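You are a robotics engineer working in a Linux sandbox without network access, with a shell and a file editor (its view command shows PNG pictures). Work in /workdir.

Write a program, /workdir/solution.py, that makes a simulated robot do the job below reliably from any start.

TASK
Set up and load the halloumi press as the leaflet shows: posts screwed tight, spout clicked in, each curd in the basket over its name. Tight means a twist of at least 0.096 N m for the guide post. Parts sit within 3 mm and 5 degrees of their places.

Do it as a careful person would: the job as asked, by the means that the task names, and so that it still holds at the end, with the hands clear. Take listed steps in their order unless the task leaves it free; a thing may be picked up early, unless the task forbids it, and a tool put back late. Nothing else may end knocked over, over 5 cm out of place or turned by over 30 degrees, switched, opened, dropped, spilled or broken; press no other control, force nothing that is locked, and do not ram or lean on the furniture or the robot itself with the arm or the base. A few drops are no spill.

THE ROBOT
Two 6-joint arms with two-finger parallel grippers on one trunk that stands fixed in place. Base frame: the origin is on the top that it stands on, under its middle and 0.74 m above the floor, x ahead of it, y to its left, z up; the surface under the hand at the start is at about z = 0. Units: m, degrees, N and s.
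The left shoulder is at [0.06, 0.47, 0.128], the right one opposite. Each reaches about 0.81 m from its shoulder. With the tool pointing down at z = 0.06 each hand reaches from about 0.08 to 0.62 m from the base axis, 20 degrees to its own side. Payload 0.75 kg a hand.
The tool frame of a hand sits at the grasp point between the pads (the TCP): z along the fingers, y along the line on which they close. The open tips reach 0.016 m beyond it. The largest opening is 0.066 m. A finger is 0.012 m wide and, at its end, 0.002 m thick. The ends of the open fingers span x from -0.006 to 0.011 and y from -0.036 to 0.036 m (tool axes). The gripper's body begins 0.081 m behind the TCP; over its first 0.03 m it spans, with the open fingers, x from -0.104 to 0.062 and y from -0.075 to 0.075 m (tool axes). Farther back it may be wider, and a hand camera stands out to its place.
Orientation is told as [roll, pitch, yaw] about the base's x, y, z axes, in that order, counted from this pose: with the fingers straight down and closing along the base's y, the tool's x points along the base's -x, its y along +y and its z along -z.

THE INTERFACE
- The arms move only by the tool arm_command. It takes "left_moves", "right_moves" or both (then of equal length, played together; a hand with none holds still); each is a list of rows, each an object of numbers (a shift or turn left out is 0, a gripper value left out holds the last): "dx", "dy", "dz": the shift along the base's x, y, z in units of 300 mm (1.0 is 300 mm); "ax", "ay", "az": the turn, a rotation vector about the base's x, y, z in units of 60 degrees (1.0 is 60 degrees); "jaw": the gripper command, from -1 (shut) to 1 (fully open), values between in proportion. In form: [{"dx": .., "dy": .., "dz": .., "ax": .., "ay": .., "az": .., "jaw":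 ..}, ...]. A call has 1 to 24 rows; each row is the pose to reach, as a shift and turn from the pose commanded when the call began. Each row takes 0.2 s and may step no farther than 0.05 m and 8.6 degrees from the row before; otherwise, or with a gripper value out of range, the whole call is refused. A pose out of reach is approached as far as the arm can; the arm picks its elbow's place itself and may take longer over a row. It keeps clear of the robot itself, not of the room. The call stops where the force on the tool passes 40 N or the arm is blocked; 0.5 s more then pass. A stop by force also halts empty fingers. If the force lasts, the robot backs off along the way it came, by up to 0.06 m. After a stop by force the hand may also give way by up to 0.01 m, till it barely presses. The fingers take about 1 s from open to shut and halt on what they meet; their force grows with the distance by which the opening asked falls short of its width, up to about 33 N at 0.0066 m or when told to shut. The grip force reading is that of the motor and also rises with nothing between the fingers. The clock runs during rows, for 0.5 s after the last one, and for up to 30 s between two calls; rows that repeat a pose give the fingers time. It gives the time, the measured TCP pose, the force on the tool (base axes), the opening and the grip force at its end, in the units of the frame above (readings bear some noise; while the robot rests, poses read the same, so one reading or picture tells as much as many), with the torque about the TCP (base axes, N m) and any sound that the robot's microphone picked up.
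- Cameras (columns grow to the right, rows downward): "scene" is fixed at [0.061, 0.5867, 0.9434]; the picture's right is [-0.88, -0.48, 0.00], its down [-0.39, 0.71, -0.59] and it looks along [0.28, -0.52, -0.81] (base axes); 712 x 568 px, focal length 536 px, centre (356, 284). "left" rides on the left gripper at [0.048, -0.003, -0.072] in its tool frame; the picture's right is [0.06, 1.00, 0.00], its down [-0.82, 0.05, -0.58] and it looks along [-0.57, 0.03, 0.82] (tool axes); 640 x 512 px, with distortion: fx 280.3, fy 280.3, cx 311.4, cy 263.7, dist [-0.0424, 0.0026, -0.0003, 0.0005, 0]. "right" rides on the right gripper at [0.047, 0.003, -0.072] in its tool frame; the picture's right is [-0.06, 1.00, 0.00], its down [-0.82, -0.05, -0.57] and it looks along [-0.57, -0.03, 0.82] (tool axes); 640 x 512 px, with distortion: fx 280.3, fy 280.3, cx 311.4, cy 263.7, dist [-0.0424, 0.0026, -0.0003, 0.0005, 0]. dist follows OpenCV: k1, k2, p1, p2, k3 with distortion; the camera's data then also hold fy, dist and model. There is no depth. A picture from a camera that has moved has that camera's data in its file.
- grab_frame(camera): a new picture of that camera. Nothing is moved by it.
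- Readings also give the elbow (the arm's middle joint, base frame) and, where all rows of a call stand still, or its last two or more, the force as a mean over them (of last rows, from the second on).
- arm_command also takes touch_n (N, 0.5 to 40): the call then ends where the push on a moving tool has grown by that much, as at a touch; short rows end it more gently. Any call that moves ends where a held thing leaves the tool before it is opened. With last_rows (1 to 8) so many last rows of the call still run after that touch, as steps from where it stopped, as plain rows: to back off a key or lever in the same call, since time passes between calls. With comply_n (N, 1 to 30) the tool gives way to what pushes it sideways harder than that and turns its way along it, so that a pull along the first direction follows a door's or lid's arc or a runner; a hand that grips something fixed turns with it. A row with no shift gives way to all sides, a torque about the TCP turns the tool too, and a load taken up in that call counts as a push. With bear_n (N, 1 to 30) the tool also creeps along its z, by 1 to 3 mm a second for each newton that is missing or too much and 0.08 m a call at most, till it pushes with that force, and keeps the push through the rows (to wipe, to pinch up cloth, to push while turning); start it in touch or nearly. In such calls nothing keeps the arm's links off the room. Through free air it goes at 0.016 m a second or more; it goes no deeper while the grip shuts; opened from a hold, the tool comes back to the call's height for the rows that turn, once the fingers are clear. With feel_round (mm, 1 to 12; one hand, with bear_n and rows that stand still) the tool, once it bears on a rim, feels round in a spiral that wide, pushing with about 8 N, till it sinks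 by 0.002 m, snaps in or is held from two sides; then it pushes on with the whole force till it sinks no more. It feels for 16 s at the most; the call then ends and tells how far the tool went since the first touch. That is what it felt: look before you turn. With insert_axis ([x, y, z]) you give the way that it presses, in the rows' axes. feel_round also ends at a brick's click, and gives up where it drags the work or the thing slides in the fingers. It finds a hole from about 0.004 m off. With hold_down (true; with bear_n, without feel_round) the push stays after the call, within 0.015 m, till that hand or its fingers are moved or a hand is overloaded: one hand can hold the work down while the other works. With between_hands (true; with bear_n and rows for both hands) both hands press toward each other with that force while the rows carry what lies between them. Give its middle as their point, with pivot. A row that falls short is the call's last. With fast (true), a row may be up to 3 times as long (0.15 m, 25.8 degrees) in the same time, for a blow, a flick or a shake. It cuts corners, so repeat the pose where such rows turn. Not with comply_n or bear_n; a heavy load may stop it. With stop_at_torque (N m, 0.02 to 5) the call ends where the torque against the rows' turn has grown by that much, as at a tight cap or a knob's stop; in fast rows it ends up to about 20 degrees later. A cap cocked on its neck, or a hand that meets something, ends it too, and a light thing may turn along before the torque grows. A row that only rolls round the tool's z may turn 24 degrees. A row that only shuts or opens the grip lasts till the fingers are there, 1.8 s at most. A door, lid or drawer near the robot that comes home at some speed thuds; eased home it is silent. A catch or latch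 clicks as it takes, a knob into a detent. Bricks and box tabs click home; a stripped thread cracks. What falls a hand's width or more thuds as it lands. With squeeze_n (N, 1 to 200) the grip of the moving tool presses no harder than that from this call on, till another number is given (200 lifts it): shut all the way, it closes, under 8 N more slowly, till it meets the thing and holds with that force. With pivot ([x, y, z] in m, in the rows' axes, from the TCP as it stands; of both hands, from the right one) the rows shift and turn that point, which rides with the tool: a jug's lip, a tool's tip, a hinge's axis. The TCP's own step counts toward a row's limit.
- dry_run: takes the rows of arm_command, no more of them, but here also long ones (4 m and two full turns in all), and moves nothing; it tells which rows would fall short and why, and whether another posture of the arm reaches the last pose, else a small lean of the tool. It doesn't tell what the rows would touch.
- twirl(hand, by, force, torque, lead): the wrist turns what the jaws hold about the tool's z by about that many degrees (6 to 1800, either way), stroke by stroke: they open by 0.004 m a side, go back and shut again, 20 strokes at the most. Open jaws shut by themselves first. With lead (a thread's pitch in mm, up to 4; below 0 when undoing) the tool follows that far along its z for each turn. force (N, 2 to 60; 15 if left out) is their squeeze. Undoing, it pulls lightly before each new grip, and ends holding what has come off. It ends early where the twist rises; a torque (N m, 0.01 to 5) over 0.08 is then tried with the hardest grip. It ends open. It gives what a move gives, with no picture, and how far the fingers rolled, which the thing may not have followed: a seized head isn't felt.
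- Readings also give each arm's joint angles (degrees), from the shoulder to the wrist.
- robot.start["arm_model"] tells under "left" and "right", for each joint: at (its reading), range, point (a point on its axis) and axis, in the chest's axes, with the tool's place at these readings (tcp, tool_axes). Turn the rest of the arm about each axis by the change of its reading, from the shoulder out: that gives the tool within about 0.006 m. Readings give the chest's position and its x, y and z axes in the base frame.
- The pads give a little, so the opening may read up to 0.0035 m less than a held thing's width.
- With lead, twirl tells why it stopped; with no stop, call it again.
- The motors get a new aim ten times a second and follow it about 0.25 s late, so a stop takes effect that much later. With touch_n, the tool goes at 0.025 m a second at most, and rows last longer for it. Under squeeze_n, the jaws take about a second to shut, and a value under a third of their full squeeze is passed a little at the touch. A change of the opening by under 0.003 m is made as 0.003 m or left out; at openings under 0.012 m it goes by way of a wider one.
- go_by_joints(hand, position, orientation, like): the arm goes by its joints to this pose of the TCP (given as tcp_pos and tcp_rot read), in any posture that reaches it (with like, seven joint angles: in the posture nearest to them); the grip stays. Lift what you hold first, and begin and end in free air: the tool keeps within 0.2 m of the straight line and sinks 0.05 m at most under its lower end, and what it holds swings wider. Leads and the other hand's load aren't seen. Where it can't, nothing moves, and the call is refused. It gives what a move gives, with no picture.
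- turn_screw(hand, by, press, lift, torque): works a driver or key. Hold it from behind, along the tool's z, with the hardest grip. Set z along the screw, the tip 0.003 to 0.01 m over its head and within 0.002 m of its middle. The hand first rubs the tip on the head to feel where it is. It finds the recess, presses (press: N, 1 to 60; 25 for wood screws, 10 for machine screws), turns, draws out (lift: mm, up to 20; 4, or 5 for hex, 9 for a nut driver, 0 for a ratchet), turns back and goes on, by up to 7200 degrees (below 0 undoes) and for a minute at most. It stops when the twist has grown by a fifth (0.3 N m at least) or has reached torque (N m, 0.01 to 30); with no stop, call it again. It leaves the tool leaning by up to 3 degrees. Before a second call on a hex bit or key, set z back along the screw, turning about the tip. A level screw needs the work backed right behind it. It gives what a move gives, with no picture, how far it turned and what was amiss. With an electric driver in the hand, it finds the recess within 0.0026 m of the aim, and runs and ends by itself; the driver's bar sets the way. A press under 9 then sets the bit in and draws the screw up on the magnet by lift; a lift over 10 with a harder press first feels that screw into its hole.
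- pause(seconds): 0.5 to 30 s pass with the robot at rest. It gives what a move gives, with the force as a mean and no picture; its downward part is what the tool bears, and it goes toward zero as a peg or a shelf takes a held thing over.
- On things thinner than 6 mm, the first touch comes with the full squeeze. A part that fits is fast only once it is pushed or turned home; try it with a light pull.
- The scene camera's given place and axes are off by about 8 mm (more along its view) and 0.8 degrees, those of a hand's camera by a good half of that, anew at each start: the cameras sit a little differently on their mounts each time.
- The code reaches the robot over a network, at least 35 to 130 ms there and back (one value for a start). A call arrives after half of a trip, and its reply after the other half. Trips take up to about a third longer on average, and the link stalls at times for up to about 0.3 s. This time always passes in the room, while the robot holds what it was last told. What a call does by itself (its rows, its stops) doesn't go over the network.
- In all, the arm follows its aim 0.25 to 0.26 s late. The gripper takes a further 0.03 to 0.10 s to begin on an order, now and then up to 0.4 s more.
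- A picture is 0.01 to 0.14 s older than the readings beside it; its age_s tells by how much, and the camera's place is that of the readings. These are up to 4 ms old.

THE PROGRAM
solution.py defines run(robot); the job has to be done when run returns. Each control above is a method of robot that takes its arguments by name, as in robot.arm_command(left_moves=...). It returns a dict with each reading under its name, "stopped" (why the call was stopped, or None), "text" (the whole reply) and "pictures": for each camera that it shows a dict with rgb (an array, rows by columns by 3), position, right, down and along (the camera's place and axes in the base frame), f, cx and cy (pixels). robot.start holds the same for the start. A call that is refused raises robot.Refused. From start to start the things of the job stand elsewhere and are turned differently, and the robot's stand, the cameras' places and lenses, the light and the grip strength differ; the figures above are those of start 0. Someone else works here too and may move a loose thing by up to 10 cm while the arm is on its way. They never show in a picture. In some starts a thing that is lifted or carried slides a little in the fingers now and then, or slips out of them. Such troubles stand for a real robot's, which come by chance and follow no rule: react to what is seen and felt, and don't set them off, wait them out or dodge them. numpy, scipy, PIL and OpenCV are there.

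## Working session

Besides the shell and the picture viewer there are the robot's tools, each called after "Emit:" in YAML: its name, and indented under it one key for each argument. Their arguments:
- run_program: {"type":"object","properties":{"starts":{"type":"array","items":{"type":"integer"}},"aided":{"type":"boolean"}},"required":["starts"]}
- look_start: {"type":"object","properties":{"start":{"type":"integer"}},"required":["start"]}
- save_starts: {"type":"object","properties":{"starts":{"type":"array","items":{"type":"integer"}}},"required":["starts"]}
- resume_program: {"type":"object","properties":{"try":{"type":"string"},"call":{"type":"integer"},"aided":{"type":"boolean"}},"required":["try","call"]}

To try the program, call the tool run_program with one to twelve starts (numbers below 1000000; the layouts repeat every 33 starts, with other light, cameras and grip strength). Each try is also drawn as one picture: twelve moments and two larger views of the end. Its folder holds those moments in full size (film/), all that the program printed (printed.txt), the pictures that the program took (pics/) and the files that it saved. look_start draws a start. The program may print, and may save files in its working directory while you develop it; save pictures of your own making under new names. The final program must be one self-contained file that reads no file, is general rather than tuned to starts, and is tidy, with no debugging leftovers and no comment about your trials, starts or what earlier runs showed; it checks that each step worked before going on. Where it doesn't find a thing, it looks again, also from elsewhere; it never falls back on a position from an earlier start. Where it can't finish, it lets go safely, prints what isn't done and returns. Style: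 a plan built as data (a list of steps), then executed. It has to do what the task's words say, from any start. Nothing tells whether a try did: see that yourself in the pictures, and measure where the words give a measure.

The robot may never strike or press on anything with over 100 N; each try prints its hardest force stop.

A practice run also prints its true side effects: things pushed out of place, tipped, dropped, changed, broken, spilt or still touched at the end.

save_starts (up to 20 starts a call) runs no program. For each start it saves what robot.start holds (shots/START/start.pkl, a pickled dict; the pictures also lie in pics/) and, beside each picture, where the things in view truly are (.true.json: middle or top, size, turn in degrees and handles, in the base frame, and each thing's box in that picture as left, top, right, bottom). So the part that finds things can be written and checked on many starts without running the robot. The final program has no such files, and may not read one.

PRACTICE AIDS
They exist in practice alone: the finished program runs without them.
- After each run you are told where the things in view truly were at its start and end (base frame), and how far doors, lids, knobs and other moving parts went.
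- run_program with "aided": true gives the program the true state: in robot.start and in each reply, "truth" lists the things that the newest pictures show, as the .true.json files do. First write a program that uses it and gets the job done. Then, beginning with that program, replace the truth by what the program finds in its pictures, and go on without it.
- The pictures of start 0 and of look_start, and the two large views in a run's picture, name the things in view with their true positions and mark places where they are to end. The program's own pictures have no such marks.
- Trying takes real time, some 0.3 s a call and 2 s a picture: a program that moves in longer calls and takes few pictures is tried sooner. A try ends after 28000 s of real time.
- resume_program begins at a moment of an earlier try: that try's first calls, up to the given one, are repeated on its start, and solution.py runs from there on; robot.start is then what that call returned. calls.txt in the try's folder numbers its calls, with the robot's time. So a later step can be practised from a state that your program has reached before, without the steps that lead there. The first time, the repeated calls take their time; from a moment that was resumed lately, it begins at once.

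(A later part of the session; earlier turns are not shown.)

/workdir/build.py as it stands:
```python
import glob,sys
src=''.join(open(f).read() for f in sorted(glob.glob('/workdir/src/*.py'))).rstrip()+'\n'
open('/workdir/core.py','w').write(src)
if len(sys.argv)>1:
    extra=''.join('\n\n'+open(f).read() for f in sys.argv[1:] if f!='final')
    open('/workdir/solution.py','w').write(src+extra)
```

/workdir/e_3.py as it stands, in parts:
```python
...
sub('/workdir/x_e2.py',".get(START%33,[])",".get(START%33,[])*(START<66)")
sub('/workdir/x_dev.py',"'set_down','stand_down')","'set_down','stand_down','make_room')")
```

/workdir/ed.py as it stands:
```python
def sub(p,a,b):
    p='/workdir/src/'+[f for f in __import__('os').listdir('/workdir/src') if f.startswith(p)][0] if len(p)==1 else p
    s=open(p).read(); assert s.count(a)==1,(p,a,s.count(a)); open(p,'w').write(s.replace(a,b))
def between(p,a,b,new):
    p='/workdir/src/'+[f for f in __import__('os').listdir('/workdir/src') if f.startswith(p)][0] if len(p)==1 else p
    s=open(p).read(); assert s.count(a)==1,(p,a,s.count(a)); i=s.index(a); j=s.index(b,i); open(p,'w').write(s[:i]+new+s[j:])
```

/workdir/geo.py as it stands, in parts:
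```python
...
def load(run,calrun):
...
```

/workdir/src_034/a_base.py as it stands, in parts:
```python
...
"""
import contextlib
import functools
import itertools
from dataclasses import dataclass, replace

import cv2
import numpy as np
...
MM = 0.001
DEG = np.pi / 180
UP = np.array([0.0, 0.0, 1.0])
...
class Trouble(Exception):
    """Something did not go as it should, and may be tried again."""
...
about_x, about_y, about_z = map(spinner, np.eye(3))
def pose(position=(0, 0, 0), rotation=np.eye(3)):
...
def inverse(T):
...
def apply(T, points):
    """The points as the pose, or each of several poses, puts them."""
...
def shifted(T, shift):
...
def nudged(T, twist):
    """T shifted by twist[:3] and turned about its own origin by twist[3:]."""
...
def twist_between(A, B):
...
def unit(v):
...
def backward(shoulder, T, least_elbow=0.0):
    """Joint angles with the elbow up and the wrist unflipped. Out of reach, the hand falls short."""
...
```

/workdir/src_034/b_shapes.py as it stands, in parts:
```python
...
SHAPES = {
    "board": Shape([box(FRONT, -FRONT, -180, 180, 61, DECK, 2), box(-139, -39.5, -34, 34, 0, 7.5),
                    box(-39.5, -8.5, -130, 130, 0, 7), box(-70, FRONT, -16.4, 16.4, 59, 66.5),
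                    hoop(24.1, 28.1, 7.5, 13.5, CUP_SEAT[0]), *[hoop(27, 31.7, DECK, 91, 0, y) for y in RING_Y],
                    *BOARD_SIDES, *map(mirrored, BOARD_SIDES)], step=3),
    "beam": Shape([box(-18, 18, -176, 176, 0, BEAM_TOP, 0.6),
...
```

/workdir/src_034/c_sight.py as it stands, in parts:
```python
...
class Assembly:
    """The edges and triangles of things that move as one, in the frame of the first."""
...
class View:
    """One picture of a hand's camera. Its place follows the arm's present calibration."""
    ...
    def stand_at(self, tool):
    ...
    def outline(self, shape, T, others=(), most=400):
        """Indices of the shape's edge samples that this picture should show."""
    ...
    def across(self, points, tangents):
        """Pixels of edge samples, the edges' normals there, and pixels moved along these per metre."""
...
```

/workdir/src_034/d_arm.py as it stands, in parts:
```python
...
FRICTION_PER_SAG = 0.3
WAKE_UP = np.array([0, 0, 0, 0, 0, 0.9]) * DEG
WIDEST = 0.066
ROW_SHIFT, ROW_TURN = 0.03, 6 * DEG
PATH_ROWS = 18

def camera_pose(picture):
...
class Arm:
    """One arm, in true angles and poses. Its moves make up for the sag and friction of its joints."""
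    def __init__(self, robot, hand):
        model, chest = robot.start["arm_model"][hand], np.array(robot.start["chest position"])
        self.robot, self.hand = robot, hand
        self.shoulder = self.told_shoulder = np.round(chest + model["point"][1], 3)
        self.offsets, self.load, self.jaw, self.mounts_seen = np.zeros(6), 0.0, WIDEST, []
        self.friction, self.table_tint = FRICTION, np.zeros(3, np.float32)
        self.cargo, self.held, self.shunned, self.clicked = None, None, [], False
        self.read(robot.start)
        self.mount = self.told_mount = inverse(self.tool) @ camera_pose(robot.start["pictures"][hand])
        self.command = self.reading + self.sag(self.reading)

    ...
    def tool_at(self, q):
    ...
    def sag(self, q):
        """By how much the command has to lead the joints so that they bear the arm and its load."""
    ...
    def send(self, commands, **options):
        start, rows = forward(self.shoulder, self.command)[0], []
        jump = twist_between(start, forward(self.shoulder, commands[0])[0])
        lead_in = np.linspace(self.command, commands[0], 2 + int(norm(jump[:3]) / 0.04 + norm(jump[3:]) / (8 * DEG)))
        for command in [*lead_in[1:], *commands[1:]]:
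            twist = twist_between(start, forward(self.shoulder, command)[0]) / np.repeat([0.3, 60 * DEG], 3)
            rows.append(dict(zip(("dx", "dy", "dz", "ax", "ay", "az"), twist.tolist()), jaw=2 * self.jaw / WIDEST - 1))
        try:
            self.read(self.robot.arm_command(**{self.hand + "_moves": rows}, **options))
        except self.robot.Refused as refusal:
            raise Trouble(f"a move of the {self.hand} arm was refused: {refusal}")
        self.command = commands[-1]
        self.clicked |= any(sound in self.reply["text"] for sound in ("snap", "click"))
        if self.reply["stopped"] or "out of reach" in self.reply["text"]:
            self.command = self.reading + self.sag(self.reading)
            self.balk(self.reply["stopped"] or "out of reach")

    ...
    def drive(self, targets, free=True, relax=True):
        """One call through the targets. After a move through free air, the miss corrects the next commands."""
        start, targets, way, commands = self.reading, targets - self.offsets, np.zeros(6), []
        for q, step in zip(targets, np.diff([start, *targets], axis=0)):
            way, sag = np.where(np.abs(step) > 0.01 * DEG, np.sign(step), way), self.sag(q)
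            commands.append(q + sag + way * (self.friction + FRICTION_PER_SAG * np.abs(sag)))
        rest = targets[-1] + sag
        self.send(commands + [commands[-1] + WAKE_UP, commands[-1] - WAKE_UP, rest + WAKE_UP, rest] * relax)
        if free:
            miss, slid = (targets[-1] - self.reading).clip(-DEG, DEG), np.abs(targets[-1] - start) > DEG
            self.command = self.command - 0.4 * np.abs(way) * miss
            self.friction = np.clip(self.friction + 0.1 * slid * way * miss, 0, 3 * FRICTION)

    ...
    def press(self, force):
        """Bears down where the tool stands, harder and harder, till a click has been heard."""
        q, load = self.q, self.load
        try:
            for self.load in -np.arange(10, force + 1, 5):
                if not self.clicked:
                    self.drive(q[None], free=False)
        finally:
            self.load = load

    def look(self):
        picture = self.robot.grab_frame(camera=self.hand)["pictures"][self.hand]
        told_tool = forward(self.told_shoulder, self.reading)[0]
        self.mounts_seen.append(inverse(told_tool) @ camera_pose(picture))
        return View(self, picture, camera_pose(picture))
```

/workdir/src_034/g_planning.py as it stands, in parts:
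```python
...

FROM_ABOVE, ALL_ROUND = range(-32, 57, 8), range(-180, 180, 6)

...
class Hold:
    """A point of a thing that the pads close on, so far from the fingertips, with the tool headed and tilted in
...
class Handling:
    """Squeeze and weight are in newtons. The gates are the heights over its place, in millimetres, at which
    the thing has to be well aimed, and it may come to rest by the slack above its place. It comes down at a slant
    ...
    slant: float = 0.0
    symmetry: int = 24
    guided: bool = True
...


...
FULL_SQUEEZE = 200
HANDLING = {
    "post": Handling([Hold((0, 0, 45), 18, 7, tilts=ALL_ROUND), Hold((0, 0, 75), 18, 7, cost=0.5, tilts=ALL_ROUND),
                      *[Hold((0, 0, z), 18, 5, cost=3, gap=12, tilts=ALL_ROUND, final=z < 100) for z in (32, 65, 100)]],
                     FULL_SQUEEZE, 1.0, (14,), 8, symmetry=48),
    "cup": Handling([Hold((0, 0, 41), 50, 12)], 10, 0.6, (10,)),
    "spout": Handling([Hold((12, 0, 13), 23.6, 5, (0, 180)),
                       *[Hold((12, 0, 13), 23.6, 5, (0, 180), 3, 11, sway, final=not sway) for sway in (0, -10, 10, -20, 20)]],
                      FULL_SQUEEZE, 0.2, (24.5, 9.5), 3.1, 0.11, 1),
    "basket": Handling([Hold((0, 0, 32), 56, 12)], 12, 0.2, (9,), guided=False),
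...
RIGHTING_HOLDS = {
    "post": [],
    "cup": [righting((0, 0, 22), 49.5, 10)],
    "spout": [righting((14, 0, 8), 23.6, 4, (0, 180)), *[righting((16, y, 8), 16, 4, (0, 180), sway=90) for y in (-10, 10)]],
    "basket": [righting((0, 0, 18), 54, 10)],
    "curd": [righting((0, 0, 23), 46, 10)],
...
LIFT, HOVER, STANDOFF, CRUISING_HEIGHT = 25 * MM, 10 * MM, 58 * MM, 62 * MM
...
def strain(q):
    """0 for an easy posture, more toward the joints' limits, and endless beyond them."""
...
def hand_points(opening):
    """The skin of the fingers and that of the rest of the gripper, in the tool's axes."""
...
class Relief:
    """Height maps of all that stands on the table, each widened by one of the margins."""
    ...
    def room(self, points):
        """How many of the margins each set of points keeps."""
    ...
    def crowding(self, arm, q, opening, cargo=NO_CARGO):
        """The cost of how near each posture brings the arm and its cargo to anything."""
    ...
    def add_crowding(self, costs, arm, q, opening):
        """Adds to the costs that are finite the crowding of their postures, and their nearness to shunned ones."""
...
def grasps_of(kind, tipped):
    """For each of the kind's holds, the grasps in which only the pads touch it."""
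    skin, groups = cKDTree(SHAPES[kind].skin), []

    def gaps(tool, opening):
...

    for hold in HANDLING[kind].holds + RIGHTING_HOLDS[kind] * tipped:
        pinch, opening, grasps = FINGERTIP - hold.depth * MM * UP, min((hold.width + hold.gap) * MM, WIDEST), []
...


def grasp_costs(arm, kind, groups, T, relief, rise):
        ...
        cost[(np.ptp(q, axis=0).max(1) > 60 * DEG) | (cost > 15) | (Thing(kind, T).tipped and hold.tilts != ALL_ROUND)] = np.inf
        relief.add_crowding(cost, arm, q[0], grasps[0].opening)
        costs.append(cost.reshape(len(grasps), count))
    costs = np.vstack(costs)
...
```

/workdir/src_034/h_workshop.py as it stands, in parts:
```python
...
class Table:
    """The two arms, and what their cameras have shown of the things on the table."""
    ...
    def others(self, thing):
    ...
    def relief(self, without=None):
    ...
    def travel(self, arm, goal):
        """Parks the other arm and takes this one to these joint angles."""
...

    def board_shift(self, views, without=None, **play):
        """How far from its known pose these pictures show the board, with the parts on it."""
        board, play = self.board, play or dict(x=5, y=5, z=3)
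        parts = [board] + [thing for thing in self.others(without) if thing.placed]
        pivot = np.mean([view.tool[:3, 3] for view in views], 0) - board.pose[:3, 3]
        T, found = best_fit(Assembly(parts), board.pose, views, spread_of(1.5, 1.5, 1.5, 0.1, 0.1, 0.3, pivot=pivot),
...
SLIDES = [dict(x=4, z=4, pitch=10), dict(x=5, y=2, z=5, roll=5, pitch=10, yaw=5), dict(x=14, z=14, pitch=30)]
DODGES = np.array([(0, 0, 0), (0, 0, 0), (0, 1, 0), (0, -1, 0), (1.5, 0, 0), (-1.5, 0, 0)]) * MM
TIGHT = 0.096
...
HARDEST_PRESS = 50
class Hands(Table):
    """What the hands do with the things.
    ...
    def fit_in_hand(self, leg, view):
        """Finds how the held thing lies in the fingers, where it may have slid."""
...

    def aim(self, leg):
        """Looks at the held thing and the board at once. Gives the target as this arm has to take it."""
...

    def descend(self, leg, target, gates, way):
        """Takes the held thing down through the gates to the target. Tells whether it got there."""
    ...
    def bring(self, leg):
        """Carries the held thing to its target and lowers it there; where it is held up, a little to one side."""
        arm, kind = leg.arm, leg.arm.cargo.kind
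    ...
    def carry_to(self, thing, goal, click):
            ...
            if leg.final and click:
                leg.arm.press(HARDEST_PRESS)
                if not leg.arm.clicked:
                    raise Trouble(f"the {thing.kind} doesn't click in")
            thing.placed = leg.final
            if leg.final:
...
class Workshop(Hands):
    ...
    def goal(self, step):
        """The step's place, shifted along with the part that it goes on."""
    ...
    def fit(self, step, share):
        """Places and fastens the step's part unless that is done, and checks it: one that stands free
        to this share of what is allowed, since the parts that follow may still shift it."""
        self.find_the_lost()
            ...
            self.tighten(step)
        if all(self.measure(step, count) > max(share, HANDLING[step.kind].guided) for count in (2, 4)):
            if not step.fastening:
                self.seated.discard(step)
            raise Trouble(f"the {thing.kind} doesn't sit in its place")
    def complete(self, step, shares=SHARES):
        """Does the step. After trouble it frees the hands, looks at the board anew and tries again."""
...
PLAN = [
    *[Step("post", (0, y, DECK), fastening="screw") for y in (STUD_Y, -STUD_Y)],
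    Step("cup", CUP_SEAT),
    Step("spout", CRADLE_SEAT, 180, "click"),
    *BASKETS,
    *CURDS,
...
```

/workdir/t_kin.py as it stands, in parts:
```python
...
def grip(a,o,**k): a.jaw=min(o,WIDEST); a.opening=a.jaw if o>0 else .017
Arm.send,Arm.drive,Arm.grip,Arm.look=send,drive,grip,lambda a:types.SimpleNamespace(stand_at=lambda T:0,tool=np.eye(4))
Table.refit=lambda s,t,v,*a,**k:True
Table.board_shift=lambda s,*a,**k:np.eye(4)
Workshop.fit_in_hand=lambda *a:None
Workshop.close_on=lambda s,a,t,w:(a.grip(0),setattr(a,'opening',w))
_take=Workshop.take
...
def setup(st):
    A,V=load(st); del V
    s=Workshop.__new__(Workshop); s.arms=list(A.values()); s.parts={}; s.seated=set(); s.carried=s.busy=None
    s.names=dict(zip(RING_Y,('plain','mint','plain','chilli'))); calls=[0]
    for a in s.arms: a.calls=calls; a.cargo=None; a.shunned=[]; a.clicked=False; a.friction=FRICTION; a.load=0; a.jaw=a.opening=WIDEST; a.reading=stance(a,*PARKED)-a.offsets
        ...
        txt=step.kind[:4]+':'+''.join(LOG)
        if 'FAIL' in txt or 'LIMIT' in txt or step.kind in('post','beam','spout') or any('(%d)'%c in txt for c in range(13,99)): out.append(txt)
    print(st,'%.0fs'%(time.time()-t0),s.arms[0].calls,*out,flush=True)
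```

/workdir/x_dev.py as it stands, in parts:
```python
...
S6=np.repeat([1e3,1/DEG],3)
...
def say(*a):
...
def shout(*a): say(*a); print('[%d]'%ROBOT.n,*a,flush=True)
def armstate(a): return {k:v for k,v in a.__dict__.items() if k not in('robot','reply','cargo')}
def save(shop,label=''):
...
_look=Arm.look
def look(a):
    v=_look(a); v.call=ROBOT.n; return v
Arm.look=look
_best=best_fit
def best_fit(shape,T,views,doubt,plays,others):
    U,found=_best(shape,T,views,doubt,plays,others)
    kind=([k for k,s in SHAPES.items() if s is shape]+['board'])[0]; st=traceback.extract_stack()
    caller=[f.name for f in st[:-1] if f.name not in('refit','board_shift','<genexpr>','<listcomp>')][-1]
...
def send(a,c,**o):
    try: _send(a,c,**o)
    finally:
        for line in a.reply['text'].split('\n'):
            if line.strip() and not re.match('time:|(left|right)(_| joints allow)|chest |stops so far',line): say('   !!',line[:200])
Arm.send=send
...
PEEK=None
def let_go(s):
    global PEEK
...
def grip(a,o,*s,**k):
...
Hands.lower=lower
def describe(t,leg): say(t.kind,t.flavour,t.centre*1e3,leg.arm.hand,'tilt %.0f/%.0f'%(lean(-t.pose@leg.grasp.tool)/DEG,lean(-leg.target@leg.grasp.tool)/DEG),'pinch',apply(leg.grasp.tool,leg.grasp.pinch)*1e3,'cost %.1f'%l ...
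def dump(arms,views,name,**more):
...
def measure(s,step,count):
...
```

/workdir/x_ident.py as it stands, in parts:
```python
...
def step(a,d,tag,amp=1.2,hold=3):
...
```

```bash
cd /workdir && cat > e35.py <<'EOF'
from ed import *
sub('a','import contextlib\nimport functools\nimport itertools\n','import contextlib\nimport copy\nimport functools\nimport itertools\nimport re\n')
# arm
sub('d','WAKE_UP = np','CREEP = np.array([0, 0, 0.75, 0, 0, 0])\nWAKE_UP = np')
sub('d','0.4 * np.abs(way) * miss','0.4 * np.maximum(np.abs(way), CREEP) * miss')
sub('d','''        self.cargo, self.held, self.shunned, self.clicked = None, None, [], False
''','''        self.cargo, self.held, self.view, self.shunned, self.clicked = None, None, None, [], False
''')
sub('d','''        self.clicked |= any(sound in self.reply["text"] for sound in ("snap", "click"))
''','''        for sound in re.findall(r"\\b(snap|click|pop)\\b", self.reply["text"]):
            self.clicked = sound != "pop"
''')
sub('d','''        finally:
            self.load = load
''','''            self.load = -LIGHT_PUSH
            self.send(np.linspace(self.command, self.reading + self.sag(self.reading), 8))
        finally:
            self.load = load
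''')
sub('d','''harder and harder, till a click has been heard."""''','''harder and harder till a click is heard, and eases off to a light push."""''')
sub('d','WIDEST = 0.066\n','WIDEST = 0.066\nLIGHT_PUSH = 4\n')
sub('d','''        return View(self, picture, camera_pose(picture))
''','''        self.view = View(self, picture, camera_pose(picture))
        return self.view
''')
# planning
sub('g','FROM_ABOVE, ALL_ROUND = range(-32, 57, 8), range(-180, 180, 6)','STEEP, FROM_ABOVE, FROM_AFAR, ALL_ROUND = range(-32, 33, 8), range(-32, 57, 8), range(40, 69, 4), range(-180, 180, 6)')
sub('g','symmetry: int = 24','symmetry: int = 48')
sub('g','FULL_SQUEEZE, 1.0, (14,), 8, symmetry=48),','FULL_SQUEEZE, 1.0, (14,), 8),')
between('g','    "spout": Handling(','                      FULL_SQUEEZE, 0.2','''    "spout": Handling([Hold((12, 0, 13), 23.6, 5, (0, 180), tilts=STEEP),
                       *[Hold((12, 0, 13), 23.6, 5, (0, 180), 3, 11, sway, final=False) for sway in (0, -10, 10, -20, 20)]],
''')
sub('g','''    """For each of the kind's holds, the grasps in which only the pads touch it."""
    skin, groups = cKDTree(SHAPES[kind].skin), []
''','''    """For each of the kind's holds, and for one with the very fingertips that reaches farther,
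    the grasps in which only the pads touch it."""
    skin, holds, groups = cKDTree(SHAPES[kind].skin), HANDLING[kind].holds, []
    reaching = replace(holds[0], depth=5, cost=2, tilts=FROM_AFAR, final=False)
''')
sub('g','for hold in HANDLING[kind].holds + RIGHTING_HOLDS[kind] * tipped:','for hold in holds + (RIGHTING_HOLDS[kind] if tipped else [reaching]):')
# workshop
sub('h','''    def board_shift(self, views, without=None, **play):
        """How far from its known pose these pictures show the board, with the parts on it."""
        board, play = self.board, play or dict(x=5, y=5, z=3)
        parts = [board] + [thing for thing in self.others(without) if thing.placed]
''','''    def built(self, without=None):
        """The board and the parts on it."""
        return [self.board] + [thing for thing in self.others(without) if thing.placed]

    def clarity(self, arm, tool):
        """How many edge samples of the board a picture from there would show, past the arm's cargo,
        that tell the board's place in the direction in which they tell it least."""
        view, shape, T = copy.copy(arm.view), Assembly(self.built()), self.board.pose
        view.stand_at(tool)
        index = view.outline(shape, T, [replace(arm.cargo, pose=tool @ arm.held)])
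        slopes = unit(view.across(apply(T, shape.points[index]), shape.tangents[index] @ T[:3, :3].T)[2])
        return np.linalg.eigvalsh(slopes.T @ slopes)[0]

    def board_shift(self, views, without=None, **play):
        """How far from its known pose these pictures show the board, with the parts on it."""
        board, parts, play = self.board, self.built(without), play or dict(x=5, y=5, z=3)
''')
between('h','DODGES = np','TIGHT =','''COMPASS = about_z(np.array([0, 180, 60, 240, 120, 300]) * DEG)[..., 0]
DODGES = np.vstack([np.zeros((2, 3)), 1.5 * COMPASS, 3 * COMPASS]) * MM
VANTAGES = (np.vstack([40 * COMPASS, 80 * COMPASS]) + 20 * UP) * MM
CLEAR_ENOUGH = 4
''')
between('h','    def aim(self, leg):','    def descend(','''    def sight_from_aside(self, arm, hover):
        """The board's shift, as seen from a pose near the hover that shows more of it."""
        tools = shifted(hover, VANTAGES)
        q = backward(arm.shoulder, tools)
        costs = strain(q) + np.abs(q - backward(arm.shoulder, hover)).max(1) / (10 * DEG)
        costs += self.relief(arm.cargo).crowding(arm, q, arm.opening, arm.cargo_skin)
        costs += [20 / (1 + self.clarity(arm, tool)) for tool in tools]
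        self.travel(arm, q[costs.argmin()] if np.isfinite(costs.min()) else backward(arm.shoulder, hover))
        return self.board_shift([arm.look()])

''')
between('h','''        """Carries the held thing to its target and lowers''','    def let_go','''        """Carries the held thing over its target, aims by a look at both and lowers it;
        where it is held up, a little to one side."""
        arm, kind, handling = leg.arm, leg.arm.cargo.kind, HANDLING[leg.arm.cargo.kind]
        gates = np.array(handling.gates if leg.final else [6]) * MM
        way = UP + handling.slant * leg.target[:3, 0]
        hover = shifted(leg.target, (gates[0] + HOVER) * way) @ inverse(arm.held)
        unclear = leg.final and self.clarity(arm, hover) < CLEAR_ENOUGH
        shift = self.sight_from_aside(arm, hover) if unclear else pose()
        self.travel(arm, backward(arm.shoulder, hover))
        for aside in DODGES if handling.guided else DODGES[:8]:
            self.fit_in_hand(leg, arm.look())
            if leg.final and not unclear:
                shift = self.board_shift([arm.view])
            if self.descend(leg, shift @ leg.target @ pose(aside), gates, way):
                return
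        raise Trouble(f"the {kind} doesn't go down into its place")

    def click_in(self, arm, thing):
        """Presses the held thing home, and opens the fingers while they still bear on it."""
        arm.press(HARDEST_PRESS)
        if arm.clicked:
            arm.grip(self.busy[1])
        if not arm.clicked:
            raise Trouble(f"the {thing.kind} doesn't click in")

''')
sub('h','''                leg.arm.press(HARDEST_PRESS)
                if not leg.arm.clicked:
                    raise Trouble(f"the {thing.kind} doesn't click in")
''','''                self.click_in(leg.arm, thing)
''')
sub('h','''        if all(self.measure(step, count) > max(share, HANDLING[step.kind].guided) for count in (2, 4)):
            if not step.fastening:
''','''        allowed = 1 if HANDLING[step.kind].guided and step.fastening != "click" else share
        if all(self.measure(step, count) > allowed for count in (2, 4)):
            if step.fastening != "screw":
''')
sub('h','''one that stands free
        to this share of what is allowed, since the parts that follow may still shift it."""''','''one that may stand
        askew to this share of what is allowed, since the parts that follow may still shift it."""''')
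sub('/workdir/x_dev.py',"('robot','reply','cargo')","('robot','reply','cargo','view')")
sub('/workdir/x_dev.py',"def describe(t,leg)","""_clarity=Table.clarity
def clarity(s,a,T):
    c=_clarity(s,a,T)
    if traceback.extract_stack()[-2].name=='bring': say('    clarity %.1f'%c)
    return c
Table.clarity=clarity
_sfa=Hands.sight_from_aside
def sight_from_aside(s,a,hover):
    r=_sfa(s,a,hover); say('    ASIDE',a.cargo.kind,(a.tool-hover)[:3,3]*1e3,'clarity %.1f'%_clarity(s,a,a.tool)); return r
Hands.sight_from_aside=sight_from_aside
def describe(t,leg)""")
sub('/workdir/t_kin.py',"Workshop.fit_in_hand=lambda *a:None","Workshop.fit_in_hand=lambda *a:None\nimport copy")
sub('/workdir/t_kin.py',"lambda a:types.SimpleNamespace(stand_at=lambda T:0,tool=np.eye(4))","look")
sub('/workdir/t_kin.py',"Arm.send,Arm.drive","""def look(a):
    a.view=copy.copy(a.probe); a.view.opening=a.opening; a.view.stand_at(a.tool); return a.view
_sfa=Hands.sight_from_aside
def sfa(s,a,hover):
    c=s.clarity(a,hover); r=_sfa(s,a,hover); LOG.append('{c%.1f>%.1f}'%(c,s.clarity(a,a.tool))); return r
Hands.sight_from_aside=sfa
Arm.send,Arm.drive""")
sub('/workdir/t_kin.py',"A,V=load(st); del V","A,V=load(st)\n    for v in V: v.arm.probe=v\n    del V")
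sub('/workdir/t_kin.py',"if 'FAIL' in txt or","if 'FAIL' in txt or '{' in txt or")
EOF
python3 e35.py && python3 build.py x_dev.py x_e2.py && python3 t_mc2.py | head -1 && (timeout 560 python3 t_kin.py 17 5 8 14 28 > /tmp/k1.txt 2>&1 & timeout 560 python3 t_kin.py 16 4 25 32 0 > /tmp/k2.txt 2>&1; wait; cat /tmp/k1.txt /tmp/k2.txt)
```

```text
now [ inf  inf  inf  inf  inf  inf 8.21  inf  inf  inf  inf 8.32]
17 81s [752] post:R36/60(18)>[0.27 -0.03]>L12/12(4)screwL30/160 post:R27/66(8){c2.6>7.7}screwR30/120 spou:L16/16(6) beam:L32/32(8) weig:R40/40(7){c2.7>5.5}
5 58s [725] post:R27/66(9){c1.4>1.8}screwL0/240 post:R22/72(8){c3.7>5.5}screwR0/240 spou:L8/8(11) beam:L24/24(8) weig:R48/48(8){c2.4>3.2}
8 67s [709] post:R23/72(9){c0.1>1.9}screwL0/240 post:R38/38(15)>[0.10 -0.24]>R28/66(8)screwR30/120 spou:L24/24(8) beam:L32/32(9) weig:R56/56(9)FAIL<the right arm has no clear way @carry_to/take/take>
14 74s [769] post:R33/60(8){c2.2>7.8}screwL30/120 post:R8/84(10)screwR0/240 spou:L0/0(10)>[0.24 0.01]>R16/16(6) beam:R24/24(8) weig:R48/48(7){c4.0>6.8}
28 91s [753] post:R43/48(11)>[0.15 -0.06]>L12/12(4)screwL0/240 post:R2/96(11){c1.1>1.3}screwR40/120 spou:L0/0(6) beam:L24/24(8){c1.1>7.5}
16 51s [719] post:R22/72(8){c0.4>3.5}screwL0/240 post:R16/78(8){c2.4>4.5}screwR0/240 spou:R8/8(5) beam:R24/24(8)
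4 90s [780] post:R8/4(13)>[0.08 -0.02]>L40/54(7){c1.2>9.6}screwL0/240 post:R11/84(10)screwR30/120 spou:L8/8(6) beam:L24/24(8) weig:R40/40(7){c2.0>3.7}
25 96s [773] post:R34/60(11)>[0.14 -0.06]>L12/12(4)screwL0/240 post:R22/72(9)screwR40/120 spou:L16/16(6) curd:R16/16(13)>[0.33 -0.11]>L48/48(8) beam:L32/32(8)
32 63s [697] post:R15/78(9){c2.8>3.6}screwR0/240 post:R11/84(11){c0.3>1.0}screwL0/240 spou:L0/0(12)>[0.15 0.04]>R0/0(7) beam:R8/8(7) weig:R32/32(5){c2.8>9.3}
0 64s [751] post:R39/54(7){c0.1>11.0}screwL0/240 post:R28/66(8){c0.2>3.1}screwR0/240 spou:R24/24(7) beam:R16/16(8) weig:R40/40(6){c3.0>4.6}
```

```bash
cd /workdir && cat > t_van.py <<'EOF'
import t_kin
from t_kin import *
t_kin.LOG=LOG=[]
def sfa(s,a,hover):
    rel=s.relief(a.cargo); q0=backward(a.shoulder,hover)
    def rate(tools,label):
        q=backward(a.shoulder,tools); c=strain(q)+np.abs(q-q0).max(1)/(10*DEG)+rel.crowding(a,q,a.opening,a.cargo_skin)
        k=np.array([s.clarity(a,T) if np.isfinite(x) else 0 for T,x in zip(tools,c)]); i=(c+20/(1+k)).argmin(); j=k.argmax()
        print('   ',label,'pick %.1f cost %.1f'%(k[i],c[i]),np.round(twist_between(hover,tools[i])*np.repeat([1e3,1/DEG],3)),'| best %.1f cost %.1f'%(k[j],c[j]),np.round(twist_between(hover,tools[j])*np.repeat([1e3,1/DEG],3)))
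    print(st,'hover %.1f'%s.clarity(a,hover),a.hand,'look',hover[:3,:3]@a.mount[:3,2],'eye',(hover@a.mount)[:3,3]*1e3,'q',np.round(q0/DEG))
    rate(shifted(hover,VANTAGES),'now ')
    rate(shifted(hover,(np.vstack([50*COMPASS,110*COMPASS])+10*UP)*MM),'wide')
    rate(shifted(hover,(np.vstack([40*COMPASS,80*COMPASS])+70*UP)*MM),'high')
    rate(np.array([nudged(hover,np.r_[sh*MM+.02*UP,ax*20*DEG]) for sh in (0*UP,*(50*COMPASS)) for ax in (*COMPASS,UP,-UP)]),'turn')
    s.travel(a,q0); return pose()
Hands.sight_from_aside=sfa
for st in map(int,sys.argv[1:]):
    s=setup(st)
    for step in PLAN[:2]: s.fit(step,.75)
EOF
(timeout 560 python3 t_van.py 5 8 0 > /tmp/k1.txt 2>&1 & timeout 560 python3 t_van.py 28 32 16 17 > /tmp/k2.txt 2>&1; wait; cat /tmp/k1.txt /tmp/k2.txt | awk '{$1=$1};1')
```

```text
5 hover 1.4 right look [0.22 0.96 0.2 ] eye [431.78 66.59 143.98] q [ 52. 50. 46. 53. 32. -60.]
now pick 1.8 cost 1.3 [ 40. -69. 20. 0. 0. 0.] | best 3.0 cost 4.2 [-40. -69. 20. 0. 0. 0.]
wide pick 3.6 cost 1.9 [ 55. -95. 10. 0. 0. 0.] | best 8.6 cost 5.4 [-55. -95. 10. 0. 0. 0.]
high pick 0.0 cost 1.4 [ 40. -69. 70. 0. 0. 0.] | best 0.0 cost 3.2 [-40. -69. 70. 0. 0. 0.]
turn pick 5.6 cost 3.0 [-25. -43. 20. -10. 17. -0.] | best 5.7 cost 4.0 [-25. -43. 20. -20. 0. -0.]
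5 hover 3.7 right look [-0.39 0.87 0.3 ] eye [ 471.92 -236.09 134.11] q [ 17. 31. 84. 70. 90. -117.]
now pick 5.5 cost 1.0 [-40. 69. 20. 0. 0. 0.] | best 5.7 cost 1.5 [40. 0. 20. 0. 0. 0.]
wide pick 4.6 cost 0.6 [-25. 43. 10. 0. 0. 0.] | best 5.6 cost 1.3 [-50. 0. 10. 0. 0. 0.]
high pick 4.6 cost 1.0 [ 20. -35. 70. 0. 0. 0.] | best 4.9 cost 1.2 [-40. 69. 70. 0. 0. 0.]
turn pick 8.6 cost 1.5 [-25. 43. 20. -10. -17. -0.] | best 8.9 cost 2.4 [-25. 43. 20. -20. 0. -0.]
8 hover 0.1 right look [ 0.48 0.37 -0.8 ] eye [416.3 122.37 227.26] q [ 65. 53. 45. -69. 31. -104.]
now pick 1.9 cost 1.5 [-80. 0. 20. 0. 0. 0.] | best 1.9 cost 1.5 [-80. 0. 20. 0. 0. 0.]
wide pick 4.9 cost 1.9 [-110. 0. 10. 0. 0. 0.] | best 9.0 cost 5.7 [-55. -95. 10. 0. 0. 0.]
high pick 1.7 cost 2.9 [ 40. -69. 70. 0. 0. 0.] | best 1.7 cost 2.9 [ 40. -69. 70. 0. 0. 0.]
turn pick 6.0 cost 3.2 [-25. -43. 20. -0. 0. -20.] | best 7.1 cost 3.9 [-25. -43. 20. 10. 17. -0.]
0 hover 0.1 right look [ 0.26 0.19 -0.95] eye [388.76 88.95 234.05] q [ 66. 41. 56. -44. 43. -122.]
now pick 11.0 cost 2.7 [-40. -69. 20. 0. 0. 0.] | best 11.0 cost 2.7 [-40. -69. 20. 0. 0. 0.]
wide pick 13.7 cost 3.8 [-55. -95. 10. 0. 0. 0.] | best 13.7 cost 3.8 [-55. -95. 10. 0. 0. 0.]
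high pick 2.9 cost 1.2 [ 20. -35. 70. 0. 0. 0.] | best 2.9 cost 1.2 [ 20. -35. 70. 0. 0. 0.]
turn pick 8.0 cost 2.2 [-25. -43. 20. -20. 0. 0.] | best 8.0 cost 2.2 [-25. -43. 20. -20. 0. 0.]
0 hover 0.2 right look [ 0.46 -0.22 -0.86] eye [ 376.53 -174.62 223.73] q [ 61. 19. 101. -69. 79. -61.]
now pick 3.1 cost 1.4 [-40. 69. 20. 0. 0. 0.] | best 3.1 cost 1.4 [-40. 69. 20. 0. 0. 0.]
wide pick 11.2 cost 2.0 [-55. 95. 10. 0. 0. 0.] | best 11.2 cost 2.0 [-55. 95. 10. 0. 0. 0.]
high pick 2.4 cost 1.5 [40. 0. 70. 0. 0. 0.] | best 2.5 cost 1.7 [20. 35. 70. 0. 0. 0.]
turn pick 5.2 cost 0.9 [-25. 43. 20. 20. -0. -0.] | best 6.6 cost 2.2 [-25. 43. 20. 10. 17. -0.]
28 hover 1.1 right look [-0.25 0.71 0.66] eye [ 514.25 -158.02 98.16] q [ 21. 51. 66. 95. 94. -117.]
now pick 1.3 cost 1.3 [-20. 35. 20. 0. 0. 0.] | best 1.5 cost 2.7 [-40. 69. 20. 0. 0. 0.]
wide pick 2.0 cost 2.3 [-25. 43. 10. 0. 0. 0.] | best 2.3 cost 5.9 [-55. 95. 10. 0. 0. 0.]
high pick 0.0 cost 1.3 [-20. 35. 70. 0. 0. 0.] | best 0.0 cost 1.5 [-40. 69. 70. 0. 0. 0.]
turn pick 4.5 cost 1.7 [-50. 0. 20. -20. 0. 0.] | best 5.6 cost 4.6 [ 50. 0. 20. -10. -17. 0.]
32 hover 2.8 right look [-0.48 0.79 0.39] eye [ 398.31 -281.73 132.75] q [ 13. 24. 103. 68. 99. -130.]
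now pick 3.6 cost 0.6 [-20. -35. 20. 0. 0. 0.] | best 3.6 cost 0.6 [-20. -35. 20. 0. 0. 0.]
wide pick 3.6 cost 0.7 [-25. 43. 10. 0. 0. 0.] | best 5.4 cost 3.4 [110. 0. 10. 0. 0. 0.]
high pick 2.5 cost 1.1 [ 20. -35. 70. 0. 0. 0.] | best 2.5 cost 1.1 [ 20. -35. 70. 0. 0. 0.]
turn pick 11.1 cost 1.4 [ 50. 0. 20. -10. -17. -0.] | best 11.1 cost 1.4 [ 50. 0. 20. -10. -17. -0.]
32 hover 0.3 right look [ 0.74 0.18 -0.65] eye [255.68 90.49 203.67] q [ 83. 49. 62. -91. 71. -70.]
now pick 1.0 cost 1.7 [-20. -35. 20. 0. 0. 0.] | best 1.0 cost 1.7 [-20. -35. 20. 0. 0. 0.]
wide pick 0.7 cost 2.3 [ 25. -43. 10. 0. 0. 0.] | best 0.7 cost 2.3 [ 25. -43. 10. 0. 0. 0.]
high pick 1.0 cost 1.6 [-20. -35. 70. 0. 0. 0.] | best 1.0 cost 1.6 [-20. -35. 70. 0. 0. 0.]
turn pick 8.5 cost 1.6 [-25. -43. 20. 10. 17. 0.] | best 8.5 cost 1.6 [-25. -43. 20. 10. 17. 0.]
16 hover 0.4 right look [0.92 0.26 0.3 ] eye [363.36 84.19 140.47] q [ 70. 46. 57. -78. 50. 93.]
now pick 3.5 cost 0.9 [-80. 0. 20. 0. 0. 0.] | best 3.5 cost 0.9 [-80. 0. 20. 0. 0. 0.]
wide pick 17.3 cost 4.0 [-55. -95. 10. 0. 0. 0.] | best 17.3 cost 4.0 [-55. -95. 10. 0. 0. 0.]
high pick 0.0 cost 0.9 [ 20. -35. 70. 0. 0. 0.] | best 0.0 cost 3.6 [40. 0. 70. 0. 0. 0.]
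turn pick 7.2 cost 2.1 [-50. 0. 20. 10. 17. -0.] | best 10.6 cost 2.9 [-25. -43. 20. -10. 17. -0.]
16 hover 2.4 right look [-0.36 0.84 0.39] eye [ 491.13 -279.24 132.17] q [ 9. 36. 80. 72. 99. -120.]
now pick 4.5 cost 1.1 [-40. 0. 20. 0. 0. 0.] | best 4.5 cost 1.1 [-40. 0. 20. 0. 0. 0.]
wide pick 3.8 cost 0.6 [-25. 43. 10. 0. 0. 0.] | best 4.1 cost 1.3 [-55. 95. 10. 0. 0. 0.]
high pick 3.3 cost 1.3 [-40. 0. 70. 0. 0. 0.] | best 3.3 cost 1.3 [-40. 0. 70. 0. 0. 0.]
turn pick 6.9 cost 1.4 [-25. 43. 20. -10. -17. -0.] | best 6.9 cost 1.4 [-25. 43. 20. -10. -17. -0.]
17 hover 2.6 right look [-0.27 0.94 0.19] eye [ 511.35 -202.28 149.27] q [ 20. 37. 71. 68. 81. -106.]
now pick 7.7 cost 1.1 [-40. 0. 20. 0. 0. 0.] | best 7.7 cost 1.1 [-40. 0. 20. 0. 0. 0.]
wide pick 5.0 cost 0.6 [-25. 43. 10. 0. 0. 0.] | best 7.3 cost 3.0 [-110. 0. 10. 0. 0. 0.]
high pick 5.7 cost 1.1 [-40. 0. 70. 0. 0. 0.] | best 6.6 cost 1.5 [-40. -69. 70. 0. 0. 0.]
turn pick 9.5 cost 1.4 [-25. 43. 20. -10. -17. 0.] | best 9.9 cost 2.1 [-50. 0. 20. -10. 17. 0.]
```

```bash
cd /workdir && cat > e36.py <<'EOF'
from ed import *
sub('h','VANTAGES = (np.vstack([40 * COMPASS, 80 * COMPASS]) + 20 * UP) * MM','VANTAGES = [np.r_[(50 * way + 20 * UP) * MM, 20 * DEG * axis] for way in COMPASS for axis in (0 * UP, *COMPASS)]')
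sub('h','tools = shifted(hover, VANTAGES)','tools = np.array([nudged(hover, twist) for twist in VANTAGES])')
sub('/workdir/x_dev.py',"(a.tool-hover)[:3,3]*1e3,'clarity","twist_between(hover,a.tool)*S6,'clarity")
EOF
python3 e36.py && python3 build.py x_dev.py x_e2.py && cat > t_8.py <<'EOF'
import t_kin
from t_kin import *
t_kin.LOG=LOG=[]
_route=route
def route2(arm,goal,rel):
    try: return _route(arm,goal,rel)
    except Trouble:
        T=arm.tool_at(goal); print('goal',goal/DEG,T[:3,3],rel.crowding(arm,goal[None],arm.opening),arm.opening,'from',arm.q/DEG,rel.crowding(arm,arm.q[None],arm.opening))
        for o in s.things:
            r=Relief([o]); c=r.crowding(arm,goal[None],arm.opening)
            if c>0: print(o.kind,o.centre,c,[r.room(apply(T,p)[None])[0] for p in hand_points(.066)])
        raise
core.route=route2
s=setup(8)
for step in PLAN: LOG.clear(); s.complete(step); print(step.kind,*LOG)
EOF
python3 t_8.py | tail -12
```

```text
curd R32/32(7)
curd R32/32(8)
follower L16/16(6)
follower L32/32(5)
follower R40/40(6)
follower L48/48(10)
beam L32/32(9)
goal [ 30.16  42.7   70.61 -55.85  83.11 113.54] [ 0.58 -0.36  0.08] [inf] 0.066 from [ 45.69  23.64  58.56   9.38  67.1  103.82] [0.]
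post [ 0.49 -0.15  0.15] [4.] [np.int64(5), np.int64(2)]
beam [0.48 0.01 0.19] [inf] [np.int64(5), np.int64(0)]
weight R56/56(9) R56/56(9)
weight R32/32(6)
```

```bash
cd /workdir && python3 - <<'EOF'
from ed import *
sub('g','''        relief.add_crowding(cost, arm, q[0], grasps[0].opening)
''','''        for postures in q[::2]:
            relief.add_crowding(cost, arm, postures, grasps[0].opening)
''')
EOF
python3 build.py x_dev.py x_e2.py && python3 t_mc2.py | head -1; (nohup python3 t_kin.py $(seq 0 2 32) > /tmp/k1.txt 2>&1 &) ; (nohup python3 t_kin.py $(seq 1 2 31) > /tmp/k2.txt 2>&1 &) ; sleep 540; cat /tmp/k1.txt /tmp/k2.txt
```

```text
now [ inf  inf  inf  inf  inf  inf 8.21  inf  inf  inf  inf 8.32]
0 77s [752] post:R39/54(7){c0.1>8.0}screwL0/240 post:R28/66(8){c0.2>5.2}screwR0/240 spou:R24/24(7) beam:R16/16(8) weig:R40/40(6){c3.0>3.8}
2 69s [745] post:R27/66(9){c0.2>5.5}screwL0/240 post:R21/72(8){c2.2>11.7}screwR0/240 spou:L16/16(7) beam:L24/24(8) weig:R48/48(8){c3.4>4.5}
4 96s [781] post:R8/4(13)>[0.08 -0.02]>L40/54(7){c1.2>7.6}screwL0/240 post:R11/84(10)screwR30/120 spou:L8/8(6) beam:L24/24(8) weig:R40/40(7){c2.0>2.4}
6 114s [780] post:R34/60(12)>[0.20 -0.09]>L12/12(4){c2.3>10.6}screwL0/240 post:R16/78(9){c0.7>5.7}screwR30/120 spou:L8/8(5) beam:L32/32(9){c0.5>6.4}
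8 77s [738] post:R23/72(9){c0.1>7.1}screwL0/240 post:R38/38(15)>[0.10 -0.24]>R28/66(8)screwR30/120 spou:L16/16(9) beam:L32/32(9)
10 65s [773] post:R16/78(9){c0.6>3.5}screwL30/160 post:R21/72(9){c2.3>8.8}screwR0/240 spou:R16/16(6) beam:R24/24(8) weig:R40/40(7){c3.4>6.0}
1 102s [761] post:R29/66(12)>[0.27 0.06]>L12/12(4)screwL0/240 post:R35/60(7)screwR40/120 spou:L8/8(6) curd:R32/32(13)>[0.32 -0.11]>L40/40(7) beam:L24/24(8)
3 110s [787] post:R35/60(7){c1.9>25.7}screwL40/120 post:R14/14(13)>[0.20 0.04]>R40/54(7){c0.3>7.5}screwR0/240 spou:R16/16(6) beam:R16/16(7){c2.6>5.4} weig:R32/32(6){c3.6>8.4}
5 64s [725] post:R27/66(9){c1.4>5.6}screwL0/240 post:R22/72(8){c3.7>8.6}screwR0/240 spou:L8/8(12) beam:L24/24(8) weig:R48/48(8){c2.4>3.2}
7 105s [759] post:R9/8(12)>[0.21 -0.20]>L34/60(7)screwL0/240 post:R22/72(8){c2.4>8.8}screwR30/120 spou:L25/25(20)>[0.19 0.13]>L8/8(5) beam:L16/16(7){c2.2>7.4}
9 54s [729] post:R22/72(8){c0.9>9.6}screwL40/120 post:R4/90(10)screwR0/240 spou:R16/16(7) bask:L0/0(13)>[0.09 0.10]>R16/16(9) beam:R32/32(9)
11 93s [675] post:R53/42(22)>[0.26 -0.02]>L12/12(4)screwL0/240 post:R46/48(7)screwR40/100 spou:L8/8(5) beam:L16/16(5){c2.4>4.9}
```

```bash
sleep 570; cat /tmp/k1.txt /tmp/k2.txt | wc -l
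```

```text
25
```

```bash
for i in $(seq 57); do pgrep -f t_kin.py >/dev/null || break; sleep 10; done; cat /tmp/k1.txt /tmp/k2.txt | sort -n | sed 's/screw[LR][0-9/]*//g' | cut -c1-260
```

```text
0 77s [752] post:R39/54(7){c0.1>8.0} post:R28/66(8){c0.2>5.2} spou:R24/24(7) beam:R16/16(8) weig:R40/40(6){c3.0>3.8}
1 102s [761] post:R29/66(12)>[0.27 0.06]>L12/12(4) post:R35/60(7) spou:L8/8(6) curd:R32/32(13)>[0.32 -0.11]>L40/40(7) beam:L24/24(8)
2 69s [745] post:R27/66(9){c0.2>5.5} post:R21/72(8){c2.2>11.7} spou:L16/16(7) beam:L24/24(8) weig:R48/48(8){c3.4>4.5}
3 110s [787] post:R35/60(7){c1.9>25.7} post:R14/14(13)>[0.20 0.04]>R40/54(7){c0.3>7.5} spou:R16/16(6) beam:R16/16(7){c2.6>5.4} weig:R32/32(6){c3.6>8.4}
4 96s [781] post:R8/4(13)>[0.08 -0.02]>L40/54(7){c1.2>7.6} post:R11/84(10) spou:L8/8(6) beam:L24/24(8) weig:R40/40(7){c2.0>2.4}
5 64s [725] post:R27/66(9){c1.4>5.6} post:R22/72(8){c3.7>8.6} spou:L8/8(12) beam:L24/24(8) weig:R48/48(8){c2.4>3.2}
6 114s [780] post:R34/60(12)>[0.20 -0.09]>L12/12(4){c2.3>10.6} post:R16/78(9){c0.7>5.7} spou:L8/8(5) beam:L32/32(9){c0.5>6.4}
7 105s [759] post:R9/8(12)>[0.21 -0.20]>L34/60(7) post:R22/72(8){c2.4>8.8} spou:L25/25(20)>[0.19 0.13]>L8/8(5) beam:L16/16(7){c2.2>7.4}
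8 77s [738] post:R23/72(9){c0.1>7.1} post:R38/38(15)>[0.10 -0.24]>R28/66(8) spou:L16/16(9) beam:L32/32(9)
9 54s [729] post:R22/72(8){c0.9>9.6} post:R4/90(10) spou:R16/16(7) bask:L0/0(13)>[0.09 0.10]>R16/16(9) beam:R32/32(9)
10 65s [773] post:R16/78(9){c0.6>3.5} post:R21/72(9){c2.3>8.8} spou:R16/16(6) beam:R24/24(8) weig:R40/40(7){c3.4>6.0}
11 93s [675] post:R53/42(22)>[0.26 -0.02]>L12/12(4) post:R46/48(7) spou:L8/8(5) beam:L16/16(5){c2.4>4.9}
12 64s [738] post:R33/60(10){c0.1>4.1} post:R4/96(12){c0.9>6.2} spou:L24/24(6) beam:R32/32(9)
13 109s [755] post:R10/10(12)>[0.03 -0.21]>L46/48(7){c1.0>10.0} post:R10/84(9){c2.3>7.4} spou:L16/16(6) beam:L32/32(9){c0.6>6.9} weig:R0/0(10)>[0.12 -0.12]>L32/32(6){c3.7>7.3} weig:R40/40(9){c3.8>6.4}
14 79s [769] post:R33/60(8){c2.2>12.7} post:R8/84(11) spou:L0/0(10)>[0.24 0.01]>R16/16(6) beam:R24/24(8) weig:R48/48(7){c4.0>5.0}
15 64s [739] post:R29/66(9){c1.7>10.0} post:R53/42(12){c3.2>7.4} spou:L32/32(9) beam:R24/24(8)
16 57s [728] post:R22/72(8){c0.4>7.2} post:R16/78(8){c2.4>6.9} spou:R8/8(5) beam:R24/24(8)
17 91s [764] post:R31/22(19)>[0.06 -0.08]>L40/54(7) post:R27/66(8){c2.6>9.5} spou:L16/16(6) beam:L32/32(8) weig:R40/40(7){c2.7>4.6}
18 122s [764] post:R40/54(12)>[0.22 0.09]>L12/12(4) post:R36/32(22)>[0.18 -0.21]>R28/66(8){c2.2>10.1} spou:L24/24(13)>[0.24 0.07]>L8/8(5) beam:L24/24(8) weig:R32/32(7){c2.8>7.8}
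19 101s [786] post:R1/2(12)>[0.02 -0.20]>L46/48(7){c2.1>8.2} post:R40/54(7) spou:L8/8(5) beam:L16/16(7){c3.2>4.8} weig:R32/32(6){c2.2>7.2}
20 68s [788] post:R22/72(9){c0.4>4.9} post:R17/78(9) spou:L0/0(10)>[0.10 0.01]>R8/8(6) beam:R24/24(8)
21 80s [758] post:R27/66(9){c0.6>10.1} post:R17/78(9) spou:L8/8(11)>[0.32 -0.00]>R16/16(6) bask:L40/40(16)>[0.07 -0.15]>R8/8(10) beam:R32/32(9) weig:R48/48(8){c3.0>5.9} weig:R32/32(5){c2.6>8.8}
22 71s [763] post:R34/60(8){c2.1>9.7} post:R10/84(10){c2.6>7.6} spou:L32/32(14)>[0.07 -0.05]>R16/16(6) beam:R32/32(8) weig:R48/48(7){c4.0>4.9}
23 79s [760] post:R34/60(8){c1.4>5.4} post:R40/54(8){c0.4>7.6} spou:R24/24(11)>[0.18 -0.11]>R8/8(5) beam:R16/16(7){c0.6>4.3} weig:R40/40(6){c2.2>3.7}
24 59s [726] post:R28/66(11){c0.7>9.6} post:R4/90(11){c1.5>7.4} spou:R24/24(7) beam:L32/32(8)
25 97s [773] post:R34/60(11)>[0.14 -0.06]>L12/12(4) post:R22/72(9) spou:L16/16(6) curd:R16/16(13)>[0.33 -0.11]>L48/48(8) beam:L32/32(8)
26 96s [755] post:R46/48(12)>[0.30 0.13]>L12/12(4) post:R50/42(8){c0.4>9.5} spou:L8/8(6) beam:L24/24(8) weig:R32/32(6){c2.6>6.5}
27 102s [734] post:R2/2(12)>[0.05 -0.17]>L40/54(7) post:R40/54(7){c3.2>12.9} spou:L0/0(10) beam:L16/16(7){c2.1>7.1} weig:R40/40(8){c3.8>8.0}
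28 99s [750] post:R43/48(11)>[0.15 -0.06]>L12/12(4) post:R2/96(11){c1.1>4.5} spou:L0/0(6) beam:L24/24(8){c1.1>8.0}
29 61s [764] post:R33/60(8){c0.6>13.4} post:R4/90(11) spou:L24/24(14)>[0.18 0.01]>R16/16(6) beam:R24/24(8) weig:R40/40(7){c2.4>3.7}
30 90s [746] post:R33/60(12)>[0.09 -0.03]>L12/12(4){c3.1>12.9} post:R47/48(7){c1.8>12.3} spou:L16/16(6) beam:L32/32(8) weig:L32/32(5){c2.5>6.3}
31 98s [753] post:R15/78(10){c0.7>3.6} post:R27/26(20)>[0.11 -0.17]>R40/54(7){c0.3>8.4} spou:L24/24(6) beam:L32/32(9) weig:R48/48(8){c3.7>3.3} weig:R32/32(5){c3.5>8.6}
32 67s [694] post:R15/78(9){c2.8>11.1} post:R11/84(11){c0.3>8.5} spou:L0/0(12)>[0.15 0.04]>R0/0(7) beam:R8/8(7) weig:R32/32(5){c2.8>7.0}
```

```bash
cd /workdir && python3 - <<'EOF'
from ed import *
sub('h','CLEAR_ENOUGH = 4','CLEAR_ENOUGH = 2.5')
EOF
python3 build.py x_dev.py x_e2.py && python3 -m pyflakes core.py 2>&1 | head; awk 'length>125' core.py | wc -l
```

```text
python3.13: No module named pyflakes
7
```

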